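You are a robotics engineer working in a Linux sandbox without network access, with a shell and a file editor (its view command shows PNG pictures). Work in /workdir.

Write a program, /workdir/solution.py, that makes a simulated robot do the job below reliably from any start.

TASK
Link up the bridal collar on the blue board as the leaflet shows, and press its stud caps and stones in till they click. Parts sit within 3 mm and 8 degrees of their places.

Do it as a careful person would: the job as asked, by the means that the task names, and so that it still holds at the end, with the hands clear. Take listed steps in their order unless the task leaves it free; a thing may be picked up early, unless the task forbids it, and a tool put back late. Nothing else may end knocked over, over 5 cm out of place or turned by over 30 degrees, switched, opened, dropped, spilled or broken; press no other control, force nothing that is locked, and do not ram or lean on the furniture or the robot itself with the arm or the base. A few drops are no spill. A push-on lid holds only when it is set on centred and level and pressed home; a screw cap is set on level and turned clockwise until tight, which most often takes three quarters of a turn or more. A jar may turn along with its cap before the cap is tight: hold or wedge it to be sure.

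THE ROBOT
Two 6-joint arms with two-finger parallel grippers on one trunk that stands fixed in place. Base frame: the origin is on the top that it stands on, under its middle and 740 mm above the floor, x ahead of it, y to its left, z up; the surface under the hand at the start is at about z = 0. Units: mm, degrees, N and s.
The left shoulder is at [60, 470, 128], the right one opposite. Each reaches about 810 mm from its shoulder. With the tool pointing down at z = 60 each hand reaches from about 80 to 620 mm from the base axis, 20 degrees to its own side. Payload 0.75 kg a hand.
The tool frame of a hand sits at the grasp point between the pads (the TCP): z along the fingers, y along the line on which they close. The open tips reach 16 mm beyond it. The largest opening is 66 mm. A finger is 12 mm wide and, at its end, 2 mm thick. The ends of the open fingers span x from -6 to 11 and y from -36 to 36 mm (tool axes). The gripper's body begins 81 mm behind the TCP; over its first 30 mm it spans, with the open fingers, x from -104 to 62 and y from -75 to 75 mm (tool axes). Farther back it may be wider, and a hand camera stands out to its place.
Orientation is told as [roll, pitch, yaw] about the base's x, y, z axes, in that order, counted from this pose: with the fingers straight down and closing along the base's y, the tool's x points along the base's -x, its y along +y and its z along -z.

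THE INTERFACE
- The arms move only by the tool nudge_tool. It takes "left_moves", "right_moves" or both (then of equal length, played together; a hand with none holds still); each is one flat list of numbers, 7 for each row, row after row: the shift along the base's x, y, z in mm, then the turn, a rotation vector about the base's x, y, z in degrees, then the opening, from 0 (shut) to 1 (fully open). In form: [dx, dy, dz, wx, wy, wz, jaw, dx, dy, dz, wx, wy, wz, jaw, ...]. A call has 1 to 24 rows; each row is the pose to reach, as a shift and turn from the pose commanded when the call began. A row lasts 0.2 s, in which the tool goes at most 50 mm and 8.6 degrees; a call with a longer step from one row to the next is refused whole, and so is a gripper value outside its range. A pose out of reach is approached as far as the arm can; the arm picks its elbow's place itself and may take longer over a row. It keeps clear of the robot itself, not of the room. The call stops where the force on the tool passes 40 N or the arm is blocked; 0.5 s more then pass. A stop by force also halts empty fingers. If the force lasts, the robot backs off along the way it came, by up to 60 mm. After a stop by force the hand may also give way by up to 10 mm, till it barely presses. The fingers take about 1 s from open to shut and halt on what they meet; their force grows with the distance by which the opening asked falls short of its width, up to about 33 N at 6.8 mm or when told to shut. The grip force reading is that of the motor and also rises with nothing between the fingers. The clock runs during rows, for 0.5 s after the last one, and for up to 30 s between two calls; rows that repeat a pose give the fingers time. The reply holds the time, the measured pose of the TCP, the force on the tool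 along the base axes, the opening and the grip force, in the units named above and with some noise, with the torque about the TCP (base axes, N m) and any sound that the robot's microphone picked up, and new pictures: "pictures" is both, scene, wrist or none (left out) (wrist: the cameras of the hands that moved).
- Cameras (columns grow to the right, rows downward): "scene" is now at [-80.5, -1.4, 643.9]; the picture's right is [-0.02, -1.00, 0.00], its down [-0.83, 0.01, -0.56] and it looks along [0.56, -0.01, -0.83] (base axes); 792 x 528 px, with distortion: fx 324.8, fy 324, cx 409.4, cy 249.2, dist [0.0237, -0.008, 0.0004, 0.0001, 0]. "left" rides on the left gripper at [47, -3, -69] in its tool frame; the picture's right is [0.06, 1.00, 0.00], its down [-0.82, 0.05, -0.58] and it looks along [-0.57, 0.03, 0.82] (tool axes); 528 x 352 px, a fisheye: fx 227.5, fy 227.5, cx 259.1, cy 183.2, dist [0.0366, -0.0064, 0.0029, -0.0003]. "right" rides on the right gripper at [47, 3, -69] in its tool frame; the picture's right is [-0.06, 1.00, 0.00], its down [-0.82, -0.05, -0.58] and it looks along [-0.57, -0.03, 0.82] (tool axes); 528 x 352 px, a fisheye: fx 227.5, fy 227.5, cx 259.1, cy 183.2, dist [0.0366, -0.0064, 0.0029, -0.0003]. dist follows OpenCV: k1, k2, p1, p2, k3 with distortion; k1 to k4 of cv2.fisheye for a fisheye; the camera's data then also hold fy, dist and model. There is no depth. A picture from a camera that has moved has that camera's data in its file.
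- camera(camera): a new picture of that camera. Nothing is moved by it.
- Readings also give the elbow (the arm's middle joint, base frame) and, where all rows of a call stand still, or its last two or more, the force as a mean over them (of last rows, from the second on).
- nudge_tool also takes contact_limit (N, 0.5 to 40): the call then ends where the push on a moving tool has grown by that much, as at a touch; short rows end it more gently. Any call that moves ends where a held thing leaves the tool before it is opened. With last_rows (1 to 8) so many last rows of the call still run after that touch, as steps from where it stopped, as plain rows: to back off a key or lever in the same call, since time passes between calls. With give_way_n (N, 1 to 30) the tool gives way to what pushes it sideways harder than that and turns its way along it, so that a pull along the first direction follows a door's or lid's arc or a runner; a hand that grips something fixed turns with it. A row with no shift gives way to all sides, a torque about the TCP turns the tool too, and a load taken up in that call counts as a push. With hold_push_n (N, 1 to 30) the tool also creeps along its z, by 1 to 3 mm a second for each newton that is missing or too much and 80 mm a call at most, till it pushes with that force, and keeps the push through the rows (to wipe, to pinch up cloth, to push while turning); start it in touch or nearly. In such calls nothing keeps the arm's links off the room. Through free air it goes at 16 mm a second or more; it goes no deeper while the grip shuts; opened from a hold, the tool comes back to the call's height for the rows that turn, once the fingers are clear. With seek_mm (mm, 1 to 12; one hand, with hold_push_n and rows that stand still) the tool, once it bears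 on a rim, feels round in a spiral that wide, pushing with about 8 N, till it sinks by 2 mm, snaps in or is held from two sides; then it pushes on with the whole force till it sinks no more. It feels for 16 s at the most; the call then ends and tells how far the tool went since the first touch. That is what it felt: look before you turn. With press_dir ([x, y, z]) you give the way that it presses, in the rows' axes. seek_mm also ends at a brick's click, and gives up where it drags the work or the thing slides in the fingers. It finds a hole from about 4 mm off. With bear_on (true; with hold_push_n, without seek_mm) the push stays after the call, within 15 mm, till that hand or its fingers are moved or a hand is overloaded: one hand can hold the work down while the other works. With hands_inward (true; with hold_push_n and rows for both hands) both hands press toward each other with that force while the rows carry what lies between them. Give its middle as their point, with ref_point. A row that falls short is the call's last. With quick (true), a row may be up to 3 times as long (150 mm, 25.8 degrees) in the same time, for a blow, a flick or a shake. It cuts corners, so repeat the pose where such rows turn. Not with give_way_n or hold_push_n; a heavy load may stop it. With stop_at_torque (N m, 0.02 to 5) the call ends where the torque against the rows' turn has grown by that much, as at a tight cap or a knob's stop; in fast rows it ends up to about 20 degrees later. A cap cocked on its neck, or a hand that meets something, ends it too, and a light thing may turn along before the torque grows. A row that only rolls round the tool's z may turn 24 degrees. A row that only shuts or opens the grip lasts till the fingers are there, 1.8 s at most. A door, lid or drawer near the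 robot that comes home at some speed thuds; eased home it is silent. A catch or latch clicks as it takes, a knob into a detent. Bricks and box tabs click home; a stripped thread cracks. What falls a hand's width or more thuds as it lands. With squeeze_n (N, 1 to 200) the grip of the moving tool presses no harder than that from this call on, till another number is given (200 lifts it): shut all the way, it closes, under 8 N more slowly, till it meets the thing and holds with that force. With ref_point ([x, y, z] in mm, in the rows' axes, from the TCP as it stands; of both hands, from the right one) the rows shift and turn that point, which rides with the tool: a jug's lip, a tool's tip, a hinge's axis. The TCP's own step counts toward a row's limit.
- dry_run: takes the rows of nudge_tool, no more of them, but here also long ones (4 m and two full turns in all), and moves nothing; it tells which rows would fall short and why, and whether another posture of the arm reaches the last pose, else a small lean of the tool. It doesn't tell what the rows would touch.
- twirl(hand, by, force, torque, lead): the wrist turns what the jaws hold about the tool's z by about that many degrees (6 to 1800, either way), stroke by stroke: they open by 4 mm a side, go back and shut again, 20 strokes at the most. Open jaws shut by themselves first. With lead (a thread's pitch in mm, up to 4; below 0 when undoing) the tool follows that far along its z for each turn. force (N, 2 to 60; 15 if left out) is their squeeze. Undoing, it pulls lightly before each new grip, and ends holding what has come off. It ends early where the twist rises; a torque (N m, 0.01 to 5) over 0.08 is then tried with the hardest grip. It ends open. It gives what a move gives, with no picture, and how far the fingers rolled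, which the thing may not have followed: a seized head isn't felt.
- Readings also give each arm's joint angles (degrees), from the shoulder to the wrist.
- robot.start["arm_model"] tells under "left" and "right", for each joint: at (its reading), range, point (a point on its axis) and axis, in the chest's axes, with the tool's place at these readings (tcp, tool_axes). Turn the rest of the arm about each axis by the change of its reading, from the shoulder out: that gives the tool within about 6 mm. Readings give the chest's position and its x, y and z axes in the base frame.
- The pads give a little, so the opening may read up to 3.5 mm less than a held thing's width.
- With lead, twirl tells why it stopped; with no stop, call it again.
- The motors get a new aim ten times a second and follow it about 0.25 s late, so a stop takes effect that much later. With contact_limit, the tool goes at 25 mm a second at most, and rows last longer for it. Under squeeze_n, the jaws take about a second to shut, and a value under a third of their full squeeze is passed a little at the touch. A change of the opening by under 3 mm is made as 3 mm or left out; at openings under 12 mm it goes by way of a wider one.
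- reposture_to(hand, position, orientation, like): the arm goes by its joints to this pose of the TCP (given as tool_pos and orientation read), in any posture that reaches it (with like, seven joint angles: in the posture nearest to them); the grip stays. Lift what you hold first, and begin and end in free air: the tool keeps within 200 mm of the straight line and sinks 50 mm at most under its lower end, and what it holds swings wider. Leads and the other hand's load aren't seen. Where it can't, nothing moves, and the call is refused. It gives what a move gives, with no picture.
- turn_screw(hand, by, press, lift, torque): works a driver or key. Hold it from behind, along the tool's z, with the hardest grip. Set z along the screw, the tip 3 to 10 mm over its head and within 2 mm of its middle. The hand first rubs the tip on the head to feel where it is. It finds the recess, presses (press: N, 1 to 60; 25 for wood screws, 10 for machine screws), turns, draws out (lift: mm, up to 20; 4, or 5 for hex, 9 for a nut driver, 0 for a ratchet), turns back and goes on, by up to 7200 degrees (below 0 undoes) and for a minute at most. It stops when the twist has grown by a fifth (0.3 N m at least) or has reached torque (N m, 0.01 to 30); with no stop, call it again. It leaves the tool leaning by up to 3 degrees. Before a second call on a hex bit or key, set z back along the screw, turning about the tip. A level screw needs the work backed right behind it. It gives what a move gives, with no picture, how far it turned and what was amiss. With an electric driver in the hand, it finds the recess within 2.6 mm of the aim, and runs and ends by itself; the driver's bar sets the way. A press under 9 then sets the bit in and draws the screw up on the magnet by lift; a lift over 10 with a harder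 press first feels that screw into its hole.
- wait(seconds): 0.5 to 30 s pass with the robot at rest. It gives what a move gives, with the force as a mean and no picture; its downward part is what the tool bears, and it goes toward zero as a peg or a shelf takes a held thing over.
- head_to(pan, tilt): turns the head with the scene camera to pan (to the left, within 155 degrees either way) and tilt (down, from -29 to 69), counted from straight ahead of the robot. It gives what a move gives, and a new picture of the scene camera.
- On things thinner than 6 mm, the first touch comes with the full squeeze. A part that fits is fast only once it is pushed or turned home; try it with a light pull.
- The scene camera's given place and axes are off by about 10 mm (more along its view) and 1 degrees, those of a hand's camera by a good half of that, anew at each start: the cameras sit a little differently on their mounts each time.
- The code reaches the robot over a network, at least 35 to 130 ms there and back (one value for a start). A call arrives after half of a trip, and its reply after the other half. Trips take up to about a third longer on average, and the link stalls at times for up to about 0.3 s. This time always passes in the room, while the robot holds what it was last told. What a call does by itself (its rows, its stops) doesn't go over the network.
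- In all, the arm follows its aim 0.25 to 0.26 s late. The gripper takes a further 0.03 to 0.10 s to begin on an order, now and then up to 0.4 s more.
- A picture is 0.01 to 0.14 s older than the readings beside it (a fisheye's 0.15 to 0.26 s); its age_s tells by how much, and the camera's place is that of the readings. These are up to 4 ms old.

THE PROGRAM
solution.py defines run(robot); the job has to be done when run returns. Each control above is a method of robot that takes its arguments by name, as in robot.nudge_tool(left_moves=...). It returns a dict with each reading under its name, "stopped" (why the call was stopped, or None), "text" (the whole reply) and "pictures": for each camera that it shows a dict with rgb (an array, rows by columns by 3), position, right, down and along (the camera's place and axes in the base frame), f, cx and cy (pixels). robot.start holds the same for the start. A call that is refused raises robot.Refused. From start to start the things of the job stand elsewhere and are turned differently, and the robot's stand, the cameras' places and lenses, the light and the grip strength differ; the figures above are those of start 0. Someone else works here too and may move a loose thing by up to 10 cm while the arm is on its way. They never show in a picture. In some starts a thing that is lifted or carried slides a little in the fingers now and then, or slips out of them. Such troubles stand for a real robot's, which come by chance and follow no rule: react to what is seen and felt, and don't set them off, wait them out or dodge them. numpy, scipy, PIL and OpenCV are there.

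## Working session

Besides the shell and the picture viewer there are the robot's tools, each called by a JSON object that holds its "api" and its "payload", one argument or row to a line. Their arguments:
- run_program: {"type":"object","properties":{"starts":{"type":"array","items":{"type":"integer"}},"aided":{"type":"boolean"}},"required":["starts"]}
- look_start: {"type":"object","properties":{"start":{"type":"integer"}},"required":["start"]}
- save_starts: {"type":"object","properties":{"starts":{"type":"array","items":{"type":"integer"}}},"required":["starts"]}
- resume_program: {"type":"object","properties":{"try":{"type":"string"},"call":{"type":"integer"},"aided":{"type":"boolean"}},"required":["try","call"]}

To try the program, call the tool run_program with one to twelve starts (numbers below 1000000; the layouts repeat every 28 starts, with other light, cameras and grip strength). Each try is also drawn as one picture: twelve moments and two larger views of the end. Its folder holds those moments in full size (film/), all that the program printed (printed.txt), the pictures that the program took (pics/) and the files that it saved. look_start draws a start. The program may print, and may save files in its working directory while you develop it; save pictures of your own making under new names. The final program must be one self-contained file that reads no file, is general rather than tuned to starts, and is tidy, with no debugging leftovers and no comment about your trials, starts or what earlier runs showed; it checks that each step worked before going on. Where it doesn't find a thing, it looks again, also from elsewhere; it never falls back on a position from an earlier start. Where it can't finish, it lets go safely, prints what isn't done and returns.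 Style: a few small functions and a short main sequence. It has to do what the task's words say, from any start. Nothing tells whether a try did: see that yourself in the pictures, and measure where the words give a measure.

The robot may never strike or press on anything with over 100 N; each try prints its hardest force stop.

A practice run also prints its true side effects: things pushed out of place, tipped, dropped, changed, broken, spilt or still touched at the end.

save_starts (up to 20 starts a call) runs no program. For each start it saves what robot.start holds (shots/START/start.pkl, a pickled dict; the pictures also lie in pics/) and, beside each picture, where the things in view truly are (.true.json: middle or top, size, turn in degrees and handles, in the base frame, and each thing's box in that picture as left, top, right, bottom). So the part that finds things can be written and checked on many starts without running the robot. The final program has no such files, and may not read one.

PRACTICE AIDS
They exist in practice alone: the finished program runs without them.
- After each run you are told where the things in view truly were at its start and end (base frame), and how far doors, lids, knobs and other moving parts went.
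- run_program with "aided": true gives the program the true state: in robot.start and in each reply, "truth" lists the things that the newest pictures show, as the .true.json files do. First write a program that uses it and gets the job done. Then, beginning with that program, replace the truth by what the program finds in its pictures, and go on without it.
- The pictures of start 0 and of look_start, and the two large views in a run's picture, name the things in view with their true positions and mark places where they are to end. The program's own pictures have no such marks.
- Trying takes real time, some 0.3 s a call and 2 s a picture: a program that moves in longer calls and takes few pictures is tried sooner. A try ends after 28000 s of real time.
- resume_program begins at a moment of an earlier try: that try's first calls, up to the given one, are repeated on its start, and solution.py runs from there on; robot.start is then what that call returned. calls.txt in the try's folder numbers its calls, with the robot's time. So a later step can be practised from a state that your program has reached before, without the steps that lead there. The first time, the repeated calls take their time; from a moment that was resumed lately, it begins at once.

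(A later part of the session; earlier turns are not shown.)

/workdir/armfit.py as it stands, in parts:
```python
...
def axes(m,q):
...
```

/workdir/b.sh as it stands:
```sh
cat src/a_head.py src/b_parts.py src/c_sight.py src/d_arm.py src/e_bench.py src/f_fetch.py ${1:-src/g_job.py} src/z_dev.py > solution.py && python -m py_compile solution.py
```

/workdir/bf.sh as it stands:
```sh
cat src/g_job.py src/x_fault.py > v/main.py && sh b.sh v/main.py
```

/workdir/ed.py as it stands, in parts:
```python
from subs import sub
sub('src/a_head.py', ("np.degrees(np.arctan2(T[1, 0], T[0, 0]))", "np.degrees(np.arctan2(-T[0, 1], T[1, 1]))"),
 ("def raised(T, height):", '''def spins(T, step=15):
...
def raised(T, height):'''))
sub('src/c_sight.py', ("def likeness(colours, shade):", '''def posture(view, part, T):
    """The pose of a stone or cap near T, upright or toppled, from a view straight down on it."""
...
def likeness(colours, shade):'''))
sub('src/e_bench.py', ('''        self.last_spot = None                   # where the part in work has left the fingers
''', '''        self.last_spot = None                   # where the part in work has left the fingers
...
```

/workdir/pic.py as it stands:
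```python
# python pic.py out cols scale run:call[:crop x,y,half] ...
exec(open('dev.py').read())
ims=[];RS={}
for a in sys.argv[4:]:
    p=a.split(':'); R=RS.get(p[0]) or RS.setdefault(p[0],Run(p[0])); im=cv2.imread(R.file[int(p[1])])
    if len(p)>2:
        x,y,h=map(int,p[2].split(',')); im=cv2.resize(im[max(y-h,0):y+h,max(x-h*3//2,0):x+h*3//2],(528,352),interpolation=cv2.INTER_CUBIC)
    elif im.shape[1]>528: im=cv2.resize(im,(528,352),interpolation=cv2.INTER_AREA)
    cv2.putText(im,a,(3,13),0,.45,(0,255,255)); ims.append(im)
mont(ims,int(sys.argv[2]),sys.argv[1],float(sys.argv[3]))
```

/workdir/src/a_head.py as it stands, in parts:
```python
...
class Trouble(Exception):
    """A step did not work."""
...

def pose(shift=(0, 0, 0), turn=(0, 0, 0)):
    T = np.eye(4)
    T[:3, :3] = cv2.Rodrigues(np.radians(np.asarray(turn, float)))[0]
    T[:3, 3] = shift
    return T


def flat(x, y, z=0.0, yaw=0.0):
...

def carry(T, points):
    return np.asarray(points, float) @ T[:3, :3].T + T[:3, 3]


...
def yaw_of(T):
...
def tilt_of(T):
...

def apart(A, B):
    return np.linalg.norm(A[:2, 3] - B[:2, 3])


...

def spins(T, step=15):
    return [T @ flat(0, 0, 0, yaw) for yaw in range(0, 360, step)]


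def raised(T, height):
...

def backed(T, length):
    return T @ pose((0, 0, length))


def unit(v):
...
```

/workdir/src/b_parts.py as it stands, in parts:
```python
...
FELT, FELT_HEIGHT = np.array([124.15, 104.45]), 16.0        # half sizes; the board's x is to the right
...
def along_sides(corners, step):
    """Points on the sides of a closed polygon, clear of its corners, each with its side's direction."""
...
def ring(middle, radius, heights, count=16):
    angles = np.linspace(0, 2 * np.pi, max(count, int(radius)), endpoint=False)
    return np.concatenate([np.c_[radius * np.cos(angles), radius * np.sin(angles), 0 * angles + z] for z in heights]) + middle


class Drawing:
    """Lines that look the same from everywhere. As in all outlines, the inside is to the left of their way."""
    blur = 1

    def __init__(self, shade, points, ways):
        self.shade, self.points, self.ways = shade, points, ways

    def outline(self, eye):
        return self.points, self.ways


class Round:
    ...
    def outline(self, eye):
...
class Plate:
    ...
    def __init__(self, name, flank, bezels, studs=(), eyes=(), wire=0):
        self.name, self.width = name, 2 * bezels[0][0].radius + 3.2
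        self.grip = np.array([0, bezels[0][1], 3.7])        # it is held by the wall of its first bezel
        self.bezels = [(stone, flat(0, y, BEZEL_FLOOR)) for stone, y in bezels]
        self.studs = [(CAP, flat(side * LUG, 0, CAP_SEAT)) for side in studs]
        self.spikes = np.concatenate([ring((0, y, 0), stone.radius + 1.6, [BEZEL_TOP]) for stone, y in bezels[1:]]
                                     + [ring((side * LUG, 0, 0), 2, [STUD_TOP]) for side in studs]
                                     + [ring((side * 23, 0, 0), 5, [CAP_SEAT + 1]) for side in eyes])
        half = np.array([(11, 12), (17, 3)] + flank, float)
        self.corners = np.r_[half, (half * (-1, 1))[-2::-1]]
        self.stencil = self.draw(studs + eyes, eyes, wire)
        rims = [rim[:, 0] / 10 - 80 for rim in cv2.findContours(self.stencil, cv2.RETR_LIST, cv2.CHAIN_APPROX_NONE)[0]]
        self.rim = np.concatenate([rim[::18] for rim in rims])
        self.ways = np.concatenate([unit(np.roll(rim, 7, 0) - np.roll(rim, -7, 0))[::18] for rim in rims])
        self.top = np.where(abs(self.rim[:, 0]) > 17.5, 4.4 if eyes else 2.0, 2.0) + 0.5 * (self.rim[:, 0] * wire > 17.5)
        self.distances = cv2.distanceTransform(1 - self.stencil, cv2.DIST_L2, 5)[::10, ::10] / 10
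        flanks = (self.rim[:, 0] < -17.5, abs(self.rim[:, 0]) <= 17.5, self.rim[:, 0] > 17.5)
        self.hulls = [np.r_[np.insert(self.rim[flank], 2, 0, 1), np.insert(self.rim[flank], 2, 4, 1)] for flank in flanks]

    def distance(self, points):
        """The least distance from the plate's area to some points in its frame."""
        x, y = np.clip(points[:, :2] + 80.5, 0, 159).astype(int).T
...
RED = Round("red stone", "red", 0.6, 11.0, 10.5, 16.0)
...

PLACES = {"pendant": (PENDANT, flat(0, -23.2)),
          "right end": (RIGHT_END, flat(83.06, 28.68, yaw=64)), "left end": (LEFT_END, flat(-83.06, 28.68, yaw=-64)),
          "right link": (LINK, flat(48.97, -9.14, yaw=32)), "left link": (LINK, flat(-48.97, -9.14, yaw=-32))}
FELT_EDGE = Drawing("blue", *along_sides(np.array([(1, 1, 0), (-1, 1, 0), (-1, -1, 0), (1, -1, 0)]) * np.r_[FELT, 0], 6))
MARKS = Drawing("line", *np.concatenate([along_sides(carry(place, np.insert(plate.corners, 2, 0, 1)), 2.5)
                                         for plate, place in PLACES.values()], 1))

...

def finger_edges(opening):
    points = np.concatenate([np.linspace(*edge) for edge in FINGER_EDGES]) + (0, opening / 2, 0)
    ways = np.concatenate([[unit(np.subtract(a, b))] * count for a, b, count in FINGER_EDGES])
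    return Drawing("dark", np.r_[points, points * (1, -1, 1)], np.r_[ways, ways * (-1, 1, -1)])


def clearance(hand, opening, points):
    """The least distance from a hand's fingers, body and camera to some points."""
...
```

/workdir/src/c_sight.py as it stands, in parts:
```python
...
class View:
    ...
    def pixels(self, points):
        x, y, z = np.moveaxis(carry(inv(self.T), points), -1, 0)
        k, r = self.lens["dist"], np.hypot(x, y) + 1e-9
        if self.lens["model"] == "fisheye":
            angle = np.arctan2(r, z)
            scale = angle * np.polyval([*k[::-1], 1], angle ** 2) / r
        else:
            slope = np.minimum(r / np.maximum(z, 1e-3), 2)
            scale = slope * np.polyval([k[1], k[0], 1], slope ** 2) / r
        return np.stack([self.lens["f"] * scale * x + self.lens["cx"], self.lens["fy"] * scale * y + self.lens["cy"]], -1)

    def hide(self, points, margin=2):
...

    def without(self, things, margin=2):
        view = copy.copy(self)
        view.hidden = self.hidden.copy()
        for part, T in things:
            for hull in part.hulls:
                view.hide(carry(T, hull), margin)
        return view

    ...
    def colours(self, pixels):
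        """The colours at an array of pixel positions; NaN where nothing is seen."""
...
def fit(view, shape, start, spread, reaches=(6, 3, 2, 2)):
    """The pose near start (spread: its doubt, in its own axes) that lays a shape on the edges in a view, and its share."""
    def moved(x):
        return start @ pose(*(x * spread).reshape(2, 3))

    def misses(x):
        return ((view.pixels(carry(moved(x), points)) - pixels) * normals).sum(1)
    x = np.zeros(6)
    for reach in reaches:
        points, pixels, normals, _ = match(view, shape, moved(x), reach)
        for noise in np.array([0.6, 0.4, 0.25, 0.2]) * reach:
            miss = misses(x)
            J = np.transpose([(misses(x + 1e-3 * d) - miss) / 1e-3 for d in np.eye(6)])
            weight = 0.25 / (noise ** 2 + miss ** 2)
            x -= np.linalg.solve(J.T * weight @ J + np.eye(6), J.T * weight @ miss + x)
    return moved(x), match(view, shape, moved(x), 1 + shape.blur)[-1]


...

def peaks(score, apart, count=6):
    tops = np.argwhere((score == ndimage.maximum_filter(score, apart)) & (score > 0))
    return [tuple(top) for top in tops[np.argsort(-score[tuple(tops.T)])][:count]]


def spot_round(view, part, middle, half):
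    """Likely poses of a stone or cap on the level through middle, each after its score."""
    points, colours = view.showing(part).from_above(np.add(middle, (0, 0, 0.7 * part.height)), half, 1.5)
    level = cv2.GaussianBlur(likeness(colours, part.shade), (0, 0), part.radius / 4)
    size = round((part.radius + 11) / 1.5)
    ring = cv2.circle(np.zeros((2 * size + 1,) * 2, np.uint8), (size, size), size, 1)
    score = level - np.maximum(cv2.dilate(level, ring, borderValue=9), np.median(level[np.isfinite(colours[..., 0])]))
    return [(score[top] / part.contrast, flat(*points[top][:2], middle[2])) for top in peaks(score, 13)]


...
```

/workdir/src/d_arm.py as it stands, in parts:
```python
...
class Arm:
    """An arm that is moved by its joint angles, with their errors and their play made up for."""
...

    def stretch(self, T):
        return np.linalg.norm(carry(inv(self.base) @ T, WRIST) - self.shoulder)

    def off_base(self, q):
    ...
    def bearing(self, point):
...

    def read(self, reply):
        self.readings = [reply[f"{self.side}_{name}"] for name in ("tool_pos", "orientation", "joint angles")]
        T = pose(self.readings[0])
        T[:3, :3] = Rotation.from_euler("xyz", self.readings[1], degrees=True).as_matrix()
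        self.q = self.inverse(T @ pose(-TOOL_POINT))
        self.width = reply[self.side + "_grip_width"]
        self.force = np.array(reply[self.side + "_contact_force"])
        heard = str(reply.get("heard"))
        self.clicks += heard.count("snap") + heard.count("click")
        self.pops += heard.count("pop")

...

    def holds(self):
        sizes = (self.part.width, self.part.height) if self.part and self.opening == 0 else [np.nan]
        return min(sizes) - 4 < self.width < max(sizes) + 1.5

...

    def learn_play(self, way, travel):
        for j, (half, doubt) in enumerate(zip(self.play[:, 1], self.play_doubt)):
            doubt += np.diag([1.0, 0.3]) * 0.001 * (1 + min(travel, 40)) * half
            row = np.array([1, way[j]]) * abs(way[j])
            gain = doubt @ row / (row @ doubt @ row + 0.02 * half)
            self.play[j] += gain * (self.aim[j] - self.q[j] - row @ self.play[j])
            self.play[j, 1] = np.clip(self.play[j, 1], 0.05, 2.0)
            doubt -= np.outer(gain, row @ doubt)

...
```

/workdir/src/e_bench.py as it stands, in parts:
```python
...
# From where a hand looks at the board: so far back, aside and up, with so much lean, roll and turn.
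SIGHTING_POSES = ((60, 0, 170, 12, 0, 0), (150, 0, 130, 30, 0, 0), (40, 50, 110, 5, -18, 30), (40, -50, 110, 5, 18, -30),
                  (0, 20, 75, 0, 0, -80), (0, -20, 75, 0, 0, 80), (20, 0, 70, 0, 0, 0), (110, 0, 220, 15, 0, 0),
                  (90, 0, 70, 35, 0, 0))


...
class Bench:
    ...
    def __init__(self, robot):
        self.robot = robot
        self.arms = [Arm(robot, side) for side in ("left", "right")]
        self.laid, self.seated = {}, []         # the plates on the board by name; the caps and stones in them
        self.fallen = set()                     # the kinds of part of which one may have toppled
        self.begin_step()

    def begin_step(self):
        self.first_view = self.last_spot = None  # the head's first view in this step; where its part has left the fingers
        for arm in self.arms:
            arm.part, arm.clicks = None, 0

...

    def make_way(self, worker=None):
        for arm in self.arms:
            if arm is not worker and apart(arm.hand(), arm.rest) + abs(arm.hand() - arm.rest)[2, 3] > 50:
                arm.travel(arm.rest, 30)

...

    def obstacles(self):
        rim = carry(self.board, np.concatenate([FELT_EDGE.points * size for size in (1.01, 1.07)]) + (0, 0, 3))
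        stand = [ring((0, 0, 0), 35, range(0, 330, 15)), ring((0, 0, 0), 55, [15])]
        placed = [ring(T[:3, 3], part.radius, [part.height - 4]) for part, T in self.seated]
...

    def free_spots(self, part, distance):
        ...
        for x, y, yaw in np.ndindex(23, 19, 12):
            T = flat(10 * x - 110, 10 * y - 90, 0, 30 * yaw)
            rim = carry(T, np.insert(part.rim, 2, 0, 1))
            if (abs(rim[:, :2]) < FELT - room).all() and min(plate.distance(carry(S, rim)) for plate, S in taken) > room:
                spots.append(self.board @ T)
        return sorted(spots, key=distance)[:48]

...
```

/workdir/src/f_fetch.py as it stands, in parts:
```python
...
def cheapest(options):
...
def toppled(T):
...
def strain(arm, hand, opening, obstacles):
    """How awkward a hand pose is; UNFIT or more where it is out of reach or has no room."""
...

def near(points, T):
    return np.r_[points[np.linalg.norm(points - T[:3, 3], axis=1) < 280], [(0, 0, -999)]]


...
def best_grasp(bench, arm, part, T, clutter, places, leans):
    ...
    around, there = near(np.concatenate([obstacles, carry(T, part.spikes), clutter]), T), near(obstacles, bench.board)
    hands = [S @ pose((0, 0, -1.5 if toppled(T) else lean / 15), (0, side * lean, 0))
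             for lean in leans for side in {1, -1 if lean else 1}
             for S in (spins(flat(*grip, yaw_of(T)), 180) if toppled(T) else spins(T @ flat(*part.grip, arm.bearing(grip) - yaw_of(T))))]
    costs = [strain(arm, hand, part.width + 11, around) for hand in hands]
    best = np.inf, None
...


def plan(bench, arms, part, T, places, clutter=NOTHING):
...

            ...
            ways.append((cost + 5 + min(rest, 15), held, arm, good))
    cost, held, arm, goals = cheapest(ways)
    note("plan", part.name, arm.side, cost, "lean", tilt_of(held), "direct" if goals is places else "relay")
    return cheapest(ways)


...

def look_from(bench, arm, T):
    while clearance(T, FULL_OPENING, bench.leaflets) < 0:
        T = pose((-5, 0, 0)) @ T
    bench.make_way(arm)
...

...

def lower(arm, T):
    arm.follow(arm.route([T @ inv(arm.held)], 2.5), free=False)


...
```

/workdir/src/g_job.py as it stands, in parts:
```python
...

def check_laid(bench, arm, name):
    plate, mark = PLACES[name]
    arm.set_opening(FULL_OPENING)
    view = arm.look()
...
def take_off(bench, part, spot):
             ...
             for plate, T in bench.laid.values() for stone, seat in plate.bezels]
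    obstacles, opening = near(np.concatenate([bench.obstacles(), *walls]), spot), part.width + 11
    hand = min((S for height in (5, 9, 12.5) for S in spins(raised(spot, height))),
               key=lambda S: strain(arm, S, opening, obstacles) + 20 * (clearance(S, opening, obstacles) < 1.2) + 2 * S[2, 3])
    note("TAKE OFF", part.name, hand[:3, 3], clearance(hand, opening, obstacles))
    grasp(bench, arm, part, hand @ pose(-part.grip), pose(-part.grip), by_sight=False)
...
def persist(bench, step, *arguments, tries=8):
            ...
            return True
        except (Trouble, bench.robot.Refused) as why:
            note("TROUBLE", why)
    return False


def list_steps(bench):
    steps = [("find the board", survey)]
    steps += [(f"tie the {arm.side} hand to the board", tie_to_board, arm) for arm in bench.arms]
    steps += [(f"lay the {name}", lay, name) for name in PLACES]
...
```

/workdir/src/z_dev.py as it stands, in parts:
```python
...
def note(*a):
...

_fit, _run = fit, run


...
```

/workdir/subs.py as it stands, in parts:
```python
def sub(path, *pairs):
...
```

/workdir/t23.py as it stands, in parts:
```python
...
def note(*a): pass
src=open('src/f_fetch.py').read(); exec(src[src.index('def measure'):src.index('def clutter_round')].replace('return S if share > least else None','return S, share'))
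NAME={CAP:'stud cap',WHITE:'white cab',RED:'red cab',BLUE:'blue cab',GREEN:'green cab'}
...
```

```bash
cd /workdir; python - <<'E'
from subs import sub
sub('src/a_head.py',
('''def pose(shift=(0, 0, 0), turn=(0, 0, 0)):
''','''def pose(shift=(0, 0, 0), turn=(0, 0, 0)):
    """The pose with that position and that rotation vector."""
'''),
('''def carry(T, points):
''','''def carry(T, points):
    """Points given in the frame T, told in the frame that T is given in."""
'''),
('''def apart(A, B):
''','''def apart(A, B):
    """The distance between two poses as seen from above."""
'''),
('''def spins(T, step=15):
''','''def spins(T, step=15):
    """T turned all the way round its own z, step by step."""
'''),
('''def backed(T, length):
''','''def backed(T, length):
    """T moved along its own z, which draws a hand back."""
'''))
sub('src/b_parts.py',
('''    angles = np.linspace(0, 2 * np.pi, max(count, int(radius)), endpoint=False)
    return np.concatenate([np.c_[radius * np.cos(angles), radius * np.sin(angles), 0 * angles + z] for z in heights]) + middle
''','''    angles = np.linspace(0, 2 * np.pi, max(count, int(radius)), endpoint=False)
    circle = radius * np.c_[np.cos(angles), np.sin(angles), 0 * angles]
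    return np.concatenate([circle + (0, 0, z) for z in heights]) + middle


def lifted(points, height=0.0):
    """Points of the plane as points in space."""
    return np.insert(points, 2, height, 1)
'''),
('''        self.top = np.where(abs(self.rim[:, 0]) > 17.5, 4.4 if eyes else 2.0, 2.0) + 0.5 * (self.rim[:, 0] * wire > 17.5)
        self.distances = cv2.distanceTransform(1 - self.stencil, cv2.DIST_L2, 5)[::10, ::10] / 10
        flanks = (self.rim[:, 0] < -17.5, abs(self.rim[:, 0]) <= 17.5, self.rim[:, 0] > 17.5)
        self.hulls = [np.r_[np.insert(self.rim[flank], 2, 0, 1), np.insert(self.rim[flank], 2, 4, 1)] for flank in flanks]
''','''        self.distances = cv2.distanceTransform(1 - self.stencil, cv2.DIST_L2, 5)[::10, ::10] / 10
        x = self.rim[:, 0]
        self.top = np.where(abs(x) > 17.5, 4.4 if eyes else 2.0, 2.0) + 0.5 * (x * wire > 17.5)
        pieces = self.rim[x < -17.5], self.rim[abs(x) <= 17.5], self.rim[x > 17.5]
        self.hulls = [np.r_[lifted(piece), lifted(piece, 4)] for piece in pieces]
'''),
('''FELT_EDGE = Drawing("blue", *along_sides(np.array([(1, 1, 0), (-1, 1, 0), (-1, -1, 0), (1, -1, 0)]) * np.r_[FELT, 0], 6))
MARKS = Drawing("line", *np.concatenate([along_sides(carry(place, np.insert(plate.corners, 2, 0, 1)), 2.5)
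''','''FELT_EDGE = Drawing("blue", *along_sides(lifted(FELT * [(1, 1), (-1, 1), (-1, -1), (1, -1)]), 6))
MARKS = Drawing("line", *np.concatenate([along_sides(carry(place, lifted(plate.corners)), 2.5)
'''),
('''PLACES = {"pendant"''','''# The plates in the leaflet's order, each with the pose of its mark on the board.
PLACES = {"pendant"'''),
('''    def outline(self, eye):
        across = unit(''','''    def outline(self, eye):
        """Points on its contour as seen from eye, and the contour's direction at each."""
        across = unit('''),
('''def finger_edges(opening):
''','''def finger_edges(opening):
    """The edges of both fingers that their own camera sees against the table."""
'''))
sub('src/c_sight.py',
('''        return np.stack([self.lens["f"] * scale * x + self.lens["cx"], self.lens["fy"] * scale * y + self.lens["cy"]], -1)
''','''        focal, centre = (self.lens["f"], self.lens["fy"]), (self.lens["cx"], self.lens["cy"])
        return np.stack([scale * x, scale * y], -1) * focal + centre
'''),
('''    """The pose near start (spread: its doubt, in its own axes) that lays a shape on the edges in a view, and its share."""
''','''    """The pose that lays a shape on the edges in a view, and the share of its outline that then lies on one.

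    It is sought near start; spread is the doubt about that, along and about the shape's own axes.
    """
'''),
('''    def without(self, things, margin=2):
''','''    def without(self, things, margin=2):
        """The view with some parts, each given with its pose, blanked out."""
'''),
('''def peaks(score, apart, count=6):
    tops = np.argwhere((score == ndimage.maximum_filter(score, apart)) & (score > 0))
''','''def peaks(score, spacing, count=6):
    """The indices of the highest local maxima above zero."""
    tops = np.argwhere((score == ndimage.maximum_filter(score, spacing)) & (score > 0))
'''),
('''    ring = cv2.circle(np.zeros((2 * size + 1,) * 2, np.uint8), (size, size), size, 1)
    score = level - np.maximum(cv2.dilate(level, ring, borderValue=9), np.median(level[np.isfinite(colours[..., 0])]))
''','''    around = cv2.dilate(level, cv2.circle(np.zeros((2 * size + 1,) * 2, np.uint8), (size, size), size, 1), borderValue=9)
    score = level - np.maximum(around, np.median(level[np.isfinite(colours[..., 0])]))
'''))
sub('src/c_sight.py',
('''    around = cv2.dilate(level, cv2.circle(np.zeros((2 * size + 1,) * 2, np.uint8), (size, size), size, 1), borderValue=9)
    score = level - np.maximum(around, np.median(level[np.isfinite(colours[..., 0])]))
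''','''    hoop = cv2.circle(np.zeros((2 * size + 1,) * 2, np.uint8), (size, size), size, 1)
    score = level - np.maximum(cv2.dilate(level, hoop, borderValue=9), np.median(level[np.isfinite(colours[..., 0])]))
'''))
sub('src/d_arm.py',
('''        self.force = np.array(reply[self.side + "_contact_force"])
''',''),
('''    def stretch(self, T):
''','''    def stretch(self, T):
        """How far the wrist is from the shoulder with the hand at T."""
'''),
('''    def holds(self):
''','''    def holds(self):
        """Tell if the shut fingers stand as far apart as the part in work is wide."""
'''),
('''    def learn_play(self, way, travel):
''','''    def learn_play(self, way, travel):
        """Update each joint's play from how far behind its aim it has come to rest."""
'''),
('''    def read(self, reply):
''','''    def read(self, reply):
        """Take the pose, the opening and the sounds from a reply."""
'''))
sub('src/e_bench.py',
('''SIGHTING_POSES = ((60, 0, 170, 12, 0, 0), (150, 0, 130, 30, 0, 0), (40, 50, 110, 5, -18, 30), (40, -50, 110, 5, 18, -30),
                  (0, 20, 75, 0, 0, -80), (0, -20, 75, 0, 0, 80), (20, 0, 70, 0, 0, 0), (110, 0, 220, 15, 0, 0),
                  (90, 0, 70, 35, 0, 0))
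''','''SIGHTING_POSES = ((60, 0, 170, 12, 0, 0), (150, 0, 130, 30, 0, 0), (40, 50, 110, 5, -18, 30),
                  (40, -50, 110, 5, 18, -30), (0, 20, 75, 0, 0, -80), (0, -20, 75, 0, 0, 80),
                  (20, 0, 70, 0, 0, 0), (110, 0, 220, 15, 0, 0), (90, 0, 70, 35, 0, 0))
'''),
('''        self.first_view = self.last_spot = None  # the head's first view in this step; where its part has left the fingers
''','''        self.first_view = None                  # the head's first view in this step
        self.last_spot = None                   # where this step's part has left the fingers
'''),
('''        self.robot = robot
        self.arms = [Arm(robot, side) for side in ("left", "right")]
''','''        self.robot = robot
        self.arms = [Arm(robot, side) for side in ("left", "right")]
        self.board = self.leaflets = self.scene_pose = self.scene_grey = None       # set by the survey
'''),
('''    def make_way(self, worker=None):
''','''    def make_way(self, worker=None):
        """Send the arms to rest, all but the worker."""
'''),
('''    def obstacles(self):
''','''    def obstacles(self):
        """Points on the leaflets, the board's rim, the robot's stand and all that stands up from the collar."""
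'''),
('''            rim = carry(T, np.insert(part.rim, 2, 0, 1))
            if (abs(rim[:, :2]) < FELT - room).all() and min(plate.distance(carry(S, rim)) for plate, S in taken) > room:
''','''            rim = carry(T, lifted(part.rim))
            inside = (abs(rim[:, :2]) < FELT - room).all()
            if inside and min(plate.distance(carry(S, rim)) for plate, S in taken) > room:
'''))
sub('src/f_fetch.py',
('''    hands = [S @ pose((0, 0, -1.5 if toppled(T) else lean / 15), (0, side * lean, 0))
             for lean in leans for side in {1, -1 if lean else 1}
             for S in (spins(flat(*grip, yaw_of(T)), 180) if toppled(T) else spins(T @ flat(*part.grip, arm.bearing(grip) - yaw_of(T))))]
''','''    if toppled(T):
        upright = spins(flat(*grip, yaw_of(T)), 180)
    else:
        upright = spins(T @ flat(*part.grip, arm.bearing(grip) - yaw_of(T)))
    hands = [S @ pose((0, 0, -1.5 if toppled(T) else lean / 15), (0, side * lean, 0))
             for lean in leans for side in {1, -1 if lean else 1} for S in upright]
'''),
('''def near(points, T):
''','''def near(points, T):
    """The points that a hand at T might meet, and a far one so that there always is one."""
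'''),
('''    cost, held, arm, goals = cheapest(ways)
    note("plan", part.name, arm.side, cost, "lean", tilt_of(held), "direct" if goals is places else "relay")
''','''    note("plan", part.name, (w := cheapest(ways))[2].side, w[0], "lean", tilt_of(w[1]), "direct" if w[3] is places else "relay")
'''),
('''    cost, held, arm, goals = cheapest(ways)
    note("RIGHTING", part.name, arm.side, cost, tilt, tilt_of(goals[0]))
''','''    note("RIGHTING", part.name, (w := cheapest(ways))[2].side, w[0], tilt, tilt_of(w[3][0]))
'''),
('''def look_from(bench, arm, T):
''','''def look_from(bench, arm, T):
    """The view from an open hand at T, or as near to T as the leaflets allow."""
'''),
('''def lower(arm, T):
''','''def lower(arm, T):
    """Take the held part slowly down toward T."""
'''))
sub('src/g_job.py',
('''def check_laid(bench, arm, name):
''','''def check_laid(bench, arm, name):
    """See that a plate lies flat on its mark, and keep its pose."""
'''),
('''    hand = min((S for height in (5, 9, 12.5) for S in spins(raised(spot, height))),
               key=lambda S: strain(arm, S, opening, obstacles) + 20 * (clearance(S, opening, obstacles) < 1.2) + 2 * S[2, 3])
''','''    _, hand = cheapest((strain(arm, S, opening, obstacles) + 20 * (clearance(S, opening, obstacles) < 1.2) + 2 * height, S)
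                       for height in (5, 9, 12.5) for S in spins(raised(spot, height)))
'''),
('''        except (Trouble, bench.robot.Refused) as why:
            note("TROUBLE", why)
''','''        except (Trouble, bench.robot.Refused, ValueError, IndexError) as why:
            print(f"Setback: {why}.")
            note("trouble", repr(why))
'''),
('''def list_steps(bench):
''','''def list_steps(bench):
    """The job in the leaflet's order: each step's name, its function and its arguments."""
'''))
sub('src/g_job.py',
('''    obstacles, opening = near(np.concatenate([bench.obstacles(), *walls]), spot), part.width + 11
    _, hand = cheapest((strain(arm, S, opening, obstacles) + 20 * (clearance(S, opening, obstacles) < 1.2) + 2 * height, S)
''','''    around, opening = near(np.concatenate([bench.obstacles(), *walls]), spot), part.width + 11
    _, hand = cheapest((strain(arm, S, opening, around) + 20 * (clearance(S, opening, around) < 1.2) + 2 * height, S)
'''),
('clearance(hand, opening, obstacles))','clearance(hand, opening, around))'))
sub('src/z_dev.py',
('''_fit, _run = fit, run
''','''_fit, _run, _read = fit, run, Arm.read


def _read2(self, reply):
    _read(self, reply)
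    self.force = np.array(reply[self.side + "_contact_force"])


Arm.read = _read2
'''))
E
cat > mkfinal.py <<'E'
# builds the tidy solution.py: the source without its logging lines
import re, ast, sys
parts=[open(f'src/{f}.py').read().strip('\n') for f in 'a_head b_parts c_sight d_arm e_bench f_fetch g_job'.split()]
s='\n\n\n'.join(parts)+'\n'
s=''.join(l for l in s.splitlines(True) if not l.lstrip().startswith('note('))
assert 'note(' not in s
tree=ast.parse(s)
loads={n.id for n in ast.walk(tree) if isinstance(n,ast.Name) and isinstance(n.ctx,ast.Load)}|{n.attr for n in ast.walk(tree) if isinstance(n,ast.Attribute) and isinstance(n.ctx,ast.Load)}
for n in ast.walk(tree):
    if isinstance(n,(ast.FunctionDef,ast.ClassDef)) and n.name not in loads and n.name not in('run','__init__'): print('unused def',n.name)
    if isinstance(n,ast.Attribute) and isinstance(n.ctx,ast.Store) and n.attr not in loads: print('unused attr',n.attr)
    if isinstance(n,ast.FunctionDef):
        L={m.id for m in ast.walk(n) if isinstance(m,ast.Name) and isinstance(m.ctx,ast.Load)}
        for m in ast.walk(n):
            if isinstance(m,ast.Name) and isinstance(m.ctx,ast.Store) and m.id not in L and m.id!='_': print('unused local',n.name,m.id)
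        for a in n.args.args:
            if a.arg not in L and a.arg!='self': print('unused arg',n.name,a.arg)
for n in tree.body:
    if isinstance(n,ast.Assign):
        for m in ast.walk(n):
            if isinstance(m,ast.Name) and isinstance(m.ctx,ast.Store) and m.id not in loads: print('unused const',m.id)
for i,l in enumerate(s.split('\n')):
    if len(l)>120: print('long',i+1,l)
open(sys.argv[1] if len(sys.argv)>1 else 'solution.py','w').write(s); print(s.count('\n'),'lines')
E
python mkfinal.py /tmp/final.py
```

```text
unused arg outline eye
1263 lines
```

```bash
cd /workdir; cat bf.sh; cp src/x_fault.py old/x_fault_plates.py; cat > src/x_fault.py <<'E'

# ---- fault injection (development only)
_land, _B, _Bench = land, [], Bench


def Bench(robot):
    _B.append(_Bench(robot))
    _B[-1].arms[0].pops = 1
    return _B[-1]


def land(arm, place, rim):
    if _B[0].board[1, 3] > -60 and arm.part is RED:
        raise Trouble("injected")
    return _land(arm, place, rim)
E
sh bf.sh
```

```text
cat src/g_job.py src/x_fault.py > v/main.py && sh b.sh v/main.py
```

{"api": "run_program", "payload": {
  "starts": [82,87],
  "aided": true
}}

```text
start 82: the program ran to its end; ended at 787 s after 348 calls; force stops 0; side effects: none; picture: runs/037_start82/film.png
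truly, at the start (base frame, mm): long pendant plate middle [50.0, -118.0, 6.0], turned 8.0 degrees; left end plate middle [435.0, 5.0, 5.0], turned -103.0 degrees; right end plate middle [306.0, 44.0, 5.0], turned 160.0 degrees; link plate middle [187.0, 93.0, 4.0], turned -94.0 degrees; link plate middle [335.0, 166.0, 4.0], turned -165.0 degrees; stud cap middle [141.0, -170.0, 6.0], turned -43.0 degrees; stud cap middle [129.0, -216.0, 6.0], turned -20.0 degrees; stud cap middle [381.0, -348.0, 6.0], turned -62.0 degrees; stud cap middle [424.0, -388.0, 6.0], turned 92.0 degrees; red cabochon middle [370.0, -525.0, 8.0], turned 32.0 degrees; white cabochon middle [354.0, -28.0, 7.0], turned -25.0 degrees; white cabochon middle [451.0, -247.0, 7.0], turned 99.0 degrees; green cabochon middle [431.0, -344.0, 8.0], turned 72.0 degrees; green cabochon middle [115.0, -352.0, 8.0], turned 66.0 degrees; blue cabochon middle [265.0, -556.0, 8.0], turned -132.0 degrees; blue cabochon middle [455.0, -467.0, 8.0], turned 161.0 degrees
truly, at the end (base frame, mm): long pendant plate middle [17.0, -61.0, 6.0], turned 3.0 degrees; left end plate middle [435.0, 5.0, 5.0], turned -103.0 degrees; right end plate middle [306.0, 44.0, 5.0], turned 160.0 degrees; link plate middle [187.0, 93.0, 4.0], turned -94.0 degrees; link plate middle [335.0, 166.0, 4.0], turned -165.0 degrees; stud cap middle [141.0, -170.0, 6.0], turned -43.0 degrees; stud cap middle [129.0, -216.0, 6.0], turned -20.0 degrees; stud cap middle [381.0, -348.0, 6.0], turned -62.0 degrees; stud cap middle [424.0, -388.0, 6.0], turned 92.0 degrees; red cabochon middle [370.0, -525.0, 8.0], turned 32.0 degrees; white cabochon middle [354.0, -28.0, 7.0], turned -25.0 degrees; white cabochon middle [451.0, -247.0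, 7.0], turned 99.0 degrees; green cabochon middle [431.0, -344.0, 8.0], turned 72.0 degrees; green cabochon middle [115.0, -352.0, 8.0], turned 66.0 degrees; blue cabochon middle [265.0, -556.0, 8.0], turned -132.0 degrees; blue cabochon middle [455.0, -467.0, 8.0], turned 161.0 degrees
Setback: the pendant plate is no longer there.
Setback: the pendant plate is no longer there.
Setback: the pendant plate was not found.
Setback: the pendant plate was not found.
Setback: the pendant plate was not found.
Setback: the pendant plate was not found.
Setback: the pendant plate was not found.
Setback: the pendant plate was not found.
Not done: lay the pendant; lay the right end; lay the left end; lay the right link; lay the left link; press in a stud cap on the pendant; press in a stud cap on the pendant; press in a stud cap on the right end; press in a stud cap on the left end; press in a white stone on the pendant; press in a white stone on the pendant; press in a red stone on the pendant; press in a blue stone on the right end; press in a blue stone on the left end; press in a green stone on the right link; press in a green stone on the left link; make sure that nothing has popped out
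cpu 114.8

start 87: the program ran to its end; ended at 852 s after 583 calls; force stops 0; side effects: none; picture: runs/037_start87/film.png
truly, at the start (base frame, mm): long pendant plate middle [235.0, 167.0, 6.0], turned -165.0 degrees; left end plate middle [248.0, 283.0, 5.0], turned 9.0 degrees; right end plate middle [352.0, 177.0, 5.0], turned -86.0 degrees; link plate middle [-1.0, 135.0, 4.0], turned 163.0 degrees; link plate middle [94.0, 131.0, 4.0], turned -94.0 degrees; stud cap middle [408.0, -196.0, 6.0], turned -68.0 degrees; stud cap middle [122.0, -181.0, 6.0], turned -10.0 degrees; stud cap middle [288.0, -232.0, 6.0], turned 123.0 degrees; stud cap middle [405.0, -112.0, 6.0], turned -166.0 degrees; red cabochon middle [270.0, -421.0, 8.0], turned 126.0 degrees; white cabochon middle [164.0, -230.0, 7.0], turned -154.0 degrees; white cabochon middle [361.0, -226.0, 7.0], turned -146.0 degrees; green cabochon middle [196.0, -337.0, 8.0], turned -92.0 degrees; green cabochon middle [81.0, -222.0, 8.0], turned 115.0 degrees; blue cabochon middle [254.0, -229.0, 8.0], turned 101.0 degrees; blue cabochon middle [210.0, -228.0, 8.0], turned 124.0 degrees
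truly, at the end (base frame, mm): long pendant plate middle [197.0, -30.0, 22.0], turned -90.0 degrees; left end plate middle [291.0, 67.0, 21.0], turned -152.0 degrees; right end plate middle [291.0, -127.0, 21.0], turned -26.0 degrees; link plate middle [231.0, -86.0, 20.0], turned -58.0 degrees; link plate middle [231.0, 25.0, 20.0], turned -124.0 degrees; stud cap middle [256.0, -101.0, 26.0], turned 57.0 degrees; stud cap middle [228.0, -3.0, 27.0], turned -10.0 degrees; stud cap middle [227.0, -56.0, 26.0], turned -176.0 degrees; stud cap middle [256.0, 40.0, 26.0], turned 176.0 degrees; red cabochon middle [273.0, -420.0, 8.0], turned 129.0 degrees; white cabochon middle [172.0, -30.0, 25.0], turned 146.0 degrees; white cabochon middle [195.0, -30.0, 25.0], turned 140.0 degrees; green cabochon middle [196.0, -337.0, 8.0], turned -92.0 degrees; green cabochon middle [81.0, -222.0, 8.0], turned 115.0 degrees; blue cabochon middle [254.0, -229.0, 8.0], turned 101.0 degrees; blue cabochon middle [210.0, -228.0, 8.0], turned 124.0 degrees
Setback: injected.
Setback: injected.
Setback: injected.
Setback: injected.
Setback: injected.
Setback: injected.
Setback: injected.
Setback: injected.
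Not done: press in a red stone on the pendant; press in a blue stone on the right end; press in a blue stone on the left end; press in a green stone on the right link; press in a green stone on the left link; make sure that nothing has popped out
cpu 43.9
```

```bash
cd /workdir; grep -n "" runs/037_start82/notes.txt | sed -n '5,75p' | cut -c1-200
```

```text
5:[15] calibration left 4 0.76 1.26
6:[18] calibration left 5 0.87 1.52
7:[20] calibration left 6 0.74 1.81
8:[22] calibration left 7 1.31 1.96
9:[24] calibration left 8 1.11 2.02
10:[24] calibrated left [15.08  9.14 -2.82  0.    0.    0.21] [ 0.   -0.14 -0.07 -0.1   1.37  0.  ] [-0.54  0.1   1.04 -0.11 -0.16  2.07]
11:[28] fingers [-7.67 -4.06  4.65 -0.05 -0.19  1.55] 0.96
12:[29] calibration right 1 0.01 0.01
13:[31] calibration right 2 0.51 0.53
14:[33] calibration right 3 0.36 0.61
15:[35] calibration right 4 0.46 0.74
16:[37] calibration right 5 0.67 0.87
17:[40] calibration right 6 0.74 1.03
18:[42] calibration right 7 0.81 1.08
19:[44] calibration right 8 0.86 1.26
20:[46] calibration right 9 0.9 1.43
21:[46] calibrated right [10.79  8.84 -0.74  0.    0.    0.21] [ 0.    0.26 -0.58 -0.3   1.03  0.  ] [-0.53  0.06  0.83  0.14 -0.18 -0.46]
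22:[48] loose pendant plate [(np.float64(1.0), 57.0, -77.0, 0.0), (np.float64(0.57), 213.0, 103.0, 0.0), (np.float64(0.57), 351.0, 164.0, 0.0)]
23:[48] plan pendant plate right 2.03 lean 0.0 direct
24:[51] loose pendant plate [(np.float64(0.99), 44.0, -56.0, 0.0), (np.float64(0.3), 45.0, -105.0, 0.0)]
25:[51] loose pendant plate [(np.float64(0.99), 44.0, -56.0, 0.0)]
26:[51] measure pendant plate [ 43.89 -55.88  -0.08   1.2   -0.61   6.86] 0.99 1.35
27:[51] plan pendant plate right 7.64 lean 10.0 direct
28:[54] measure pendant plate [ 45.44 -56.03  -0.24   1.22  -0.69   6.98] 0.04 1.4
29:[54] trouble Trouble('the pendant plate is no longer there')
30:[60] plan pendant plate right 8.17 lean 10.0 direct
31:[63] loose pendant plate [(np.float64(0.94), 26.0, -20.0, 0.0), (np.float64(0.28), 23.0, -78.0, 0.0)]
32:[63] loose pendant plate [(np.float64(0.94), 26.0, -20.0, 0.0)]
33:[63] measure pendant plate [ 25.8  -20.21  -0.21  -0.63  -0.12   3.08] 0.96 0.64
34:[63] plan pendant plate right 43.05 lean 35.0 relay
35:[68] measure pendant plate [ 25.61 -20.6   -0.6   -0.33  -0.     3.07] 0.47 0.33
36:[68] trouble Trouble('the pendant plate is no longer there')
37:[73] plan pendant plate right 41.53 lean 35.0 relay
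38:[75] loose pendant plate []
39:[75] loose pendant plate [(np.float64(0.56), 25.0, -20.0, 0.0)]
40:[75] measure pendant plate [ 25.26 -20.31  -0.94  -0.33   0.06   3.2 ] 0.56 0.33
41:[77] loose pendant plate [(np.float64(0.57), 213.0, 103.0, 0.0), (np.float64(0.57), 351.0, 164.0, 0.0)]
42:[77] plan pendant plate right 5.23 lean 0.0 direct
43:[79] loose pendant plate [(np.float64(0.53), 210.0, 100.0, 0.0)]
44:[79] loose pendant plate []
45:[79] measure pendant plate [210.17 100.46  -0.4   -1.28   1.16 -93.54] 0.53 1.54
46:[81] loose pendant plate [(np.float64(0.57), 213.0, 103.0, 0.0), (np.float64(0.57), 351.0, 164.0, 0.0)]
47:[81] plan pendant plate left 13.34 lean 10.0 relay
48:[83] loose pendant plate [(np.float64(0.52), 348.0, 163.0, 0.0)]
49:[83] loose pendant plate []
50:[83] measure pendant plate [ 347.74  162.98   -1.42   -0.47    1.58 -165.45] 0.45 1.14
51:[85] loose pendant plate [(np.float64(0.57), 213.0, 103.0, 0.0), (np.float64(0.57), 351.0, 164.0, 0.0)]
52:[87] loose pendant plate []
53:[89] loose pendant plate []
54:[91] loose pendant plate []
55:[93] loose pendant plate []
56:[96] loose pendant plate []
57:[98] loose pendant plate []
58:[100] loose pendant plate []
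59:[102] loose pendant plate [(np.float64(0.56), 210.0, 100.0, 0.0)]
60:[102] plan pendant plate right 4.82 lean 0.0 direct
61:[105] loose pendant plate [(np.float64(0.54), 210.0, 101.0, 0.0)]
62:[105] loose pendant plate []
63:[105] measure pendant plate [210.39 100.68  -0.44  -1.45   1.31 -93.53] 0.54 1.74
64:[107] loose pendant plate []
65:[110] loose pendant plate [(np.float64(0.57), 210.0, 103.0, 0.0), (np.float64(0.57), 349.0, 163.0, 0.0)]
66:[110] plan pendant plate right 5.17 lean 0.0 direct
67:[113] loose pendant plate [(np.float64(0.55), 210.0, 101.0, 0.0)]
68:[113] loose pendant plate [(np.float64(0.55), 210.0, 101.0, 0.0)]
69:[113] measure pendant plate [210.29 100.65  -0.39  -1.1    1.   -93.68] 0.55 1.33
70:[113] measure pendant plate [210.29 100.65  -0.39  -1.1    1.   -93.68] 0.55 1.33
71:[113] trouble Trouble('the pendant plate was not found')
72:[119] plan pendant plate right 41.53 lean 35.0 relay
73:[121] loose pendant plate [(np.float64(0.56), 25.0, -20.0, 0.0)]
74:[121] loose pendant plate [(np.float64(0.56), 25.0, -20.0, 0.0)]
75:[121] measure pendant plate [ 25.39 -20.24  -1.03  -0.34  -0.06   3.07] 0.56 0.34
```

View /workdir/runs/037_start82/film.png

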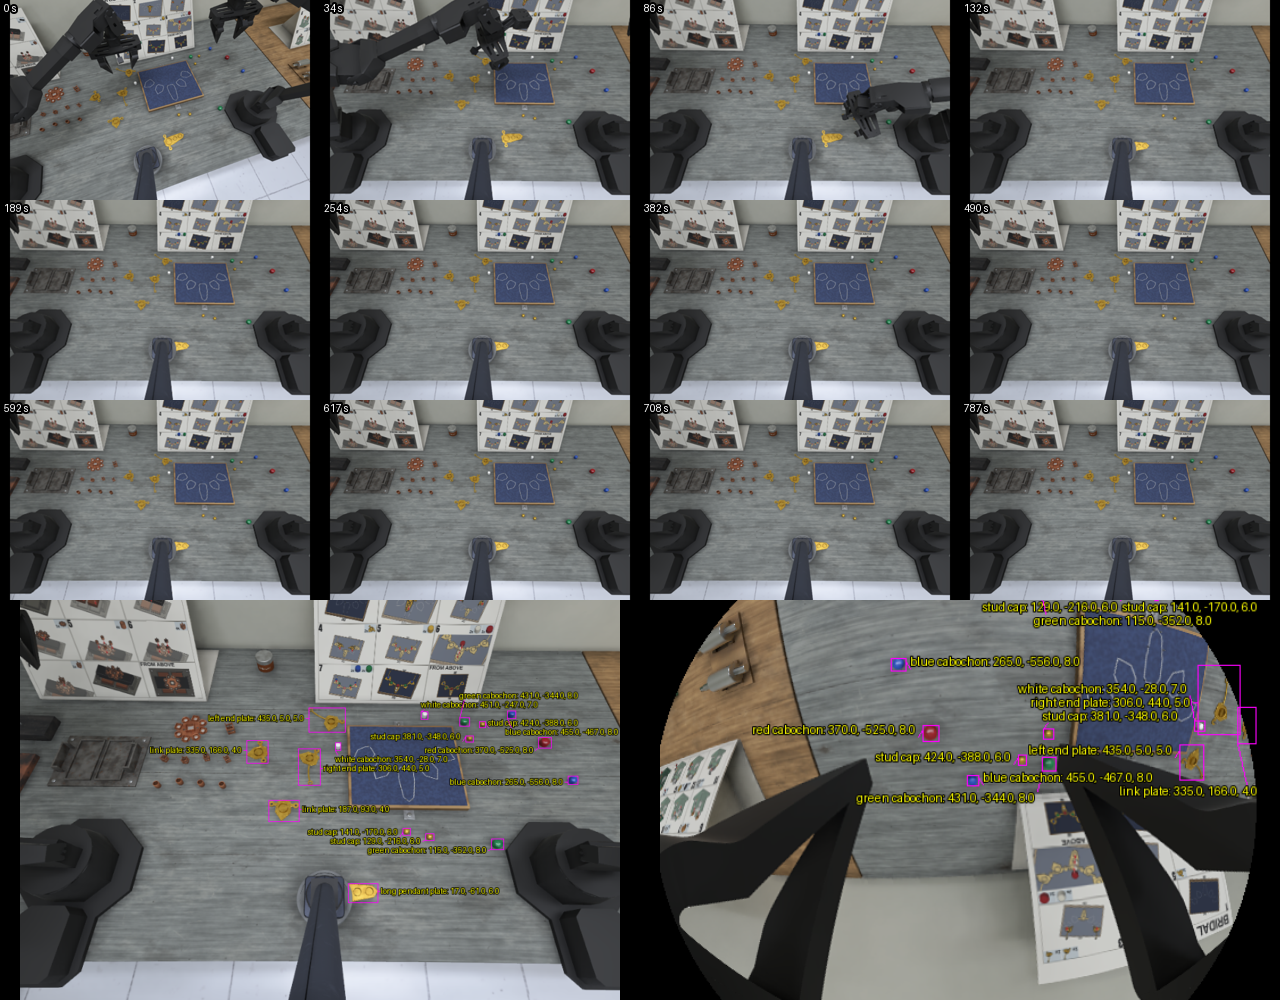

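```bash
cd /workdir; python pic.py v/a.png 3 1.0 037_start82:48:400,400,100 037_start82:51 037_start82:54 037_start82:63 037_start82:68 037_start82:75 037_start82:77:400,400,100
```

```text
(no output)
```

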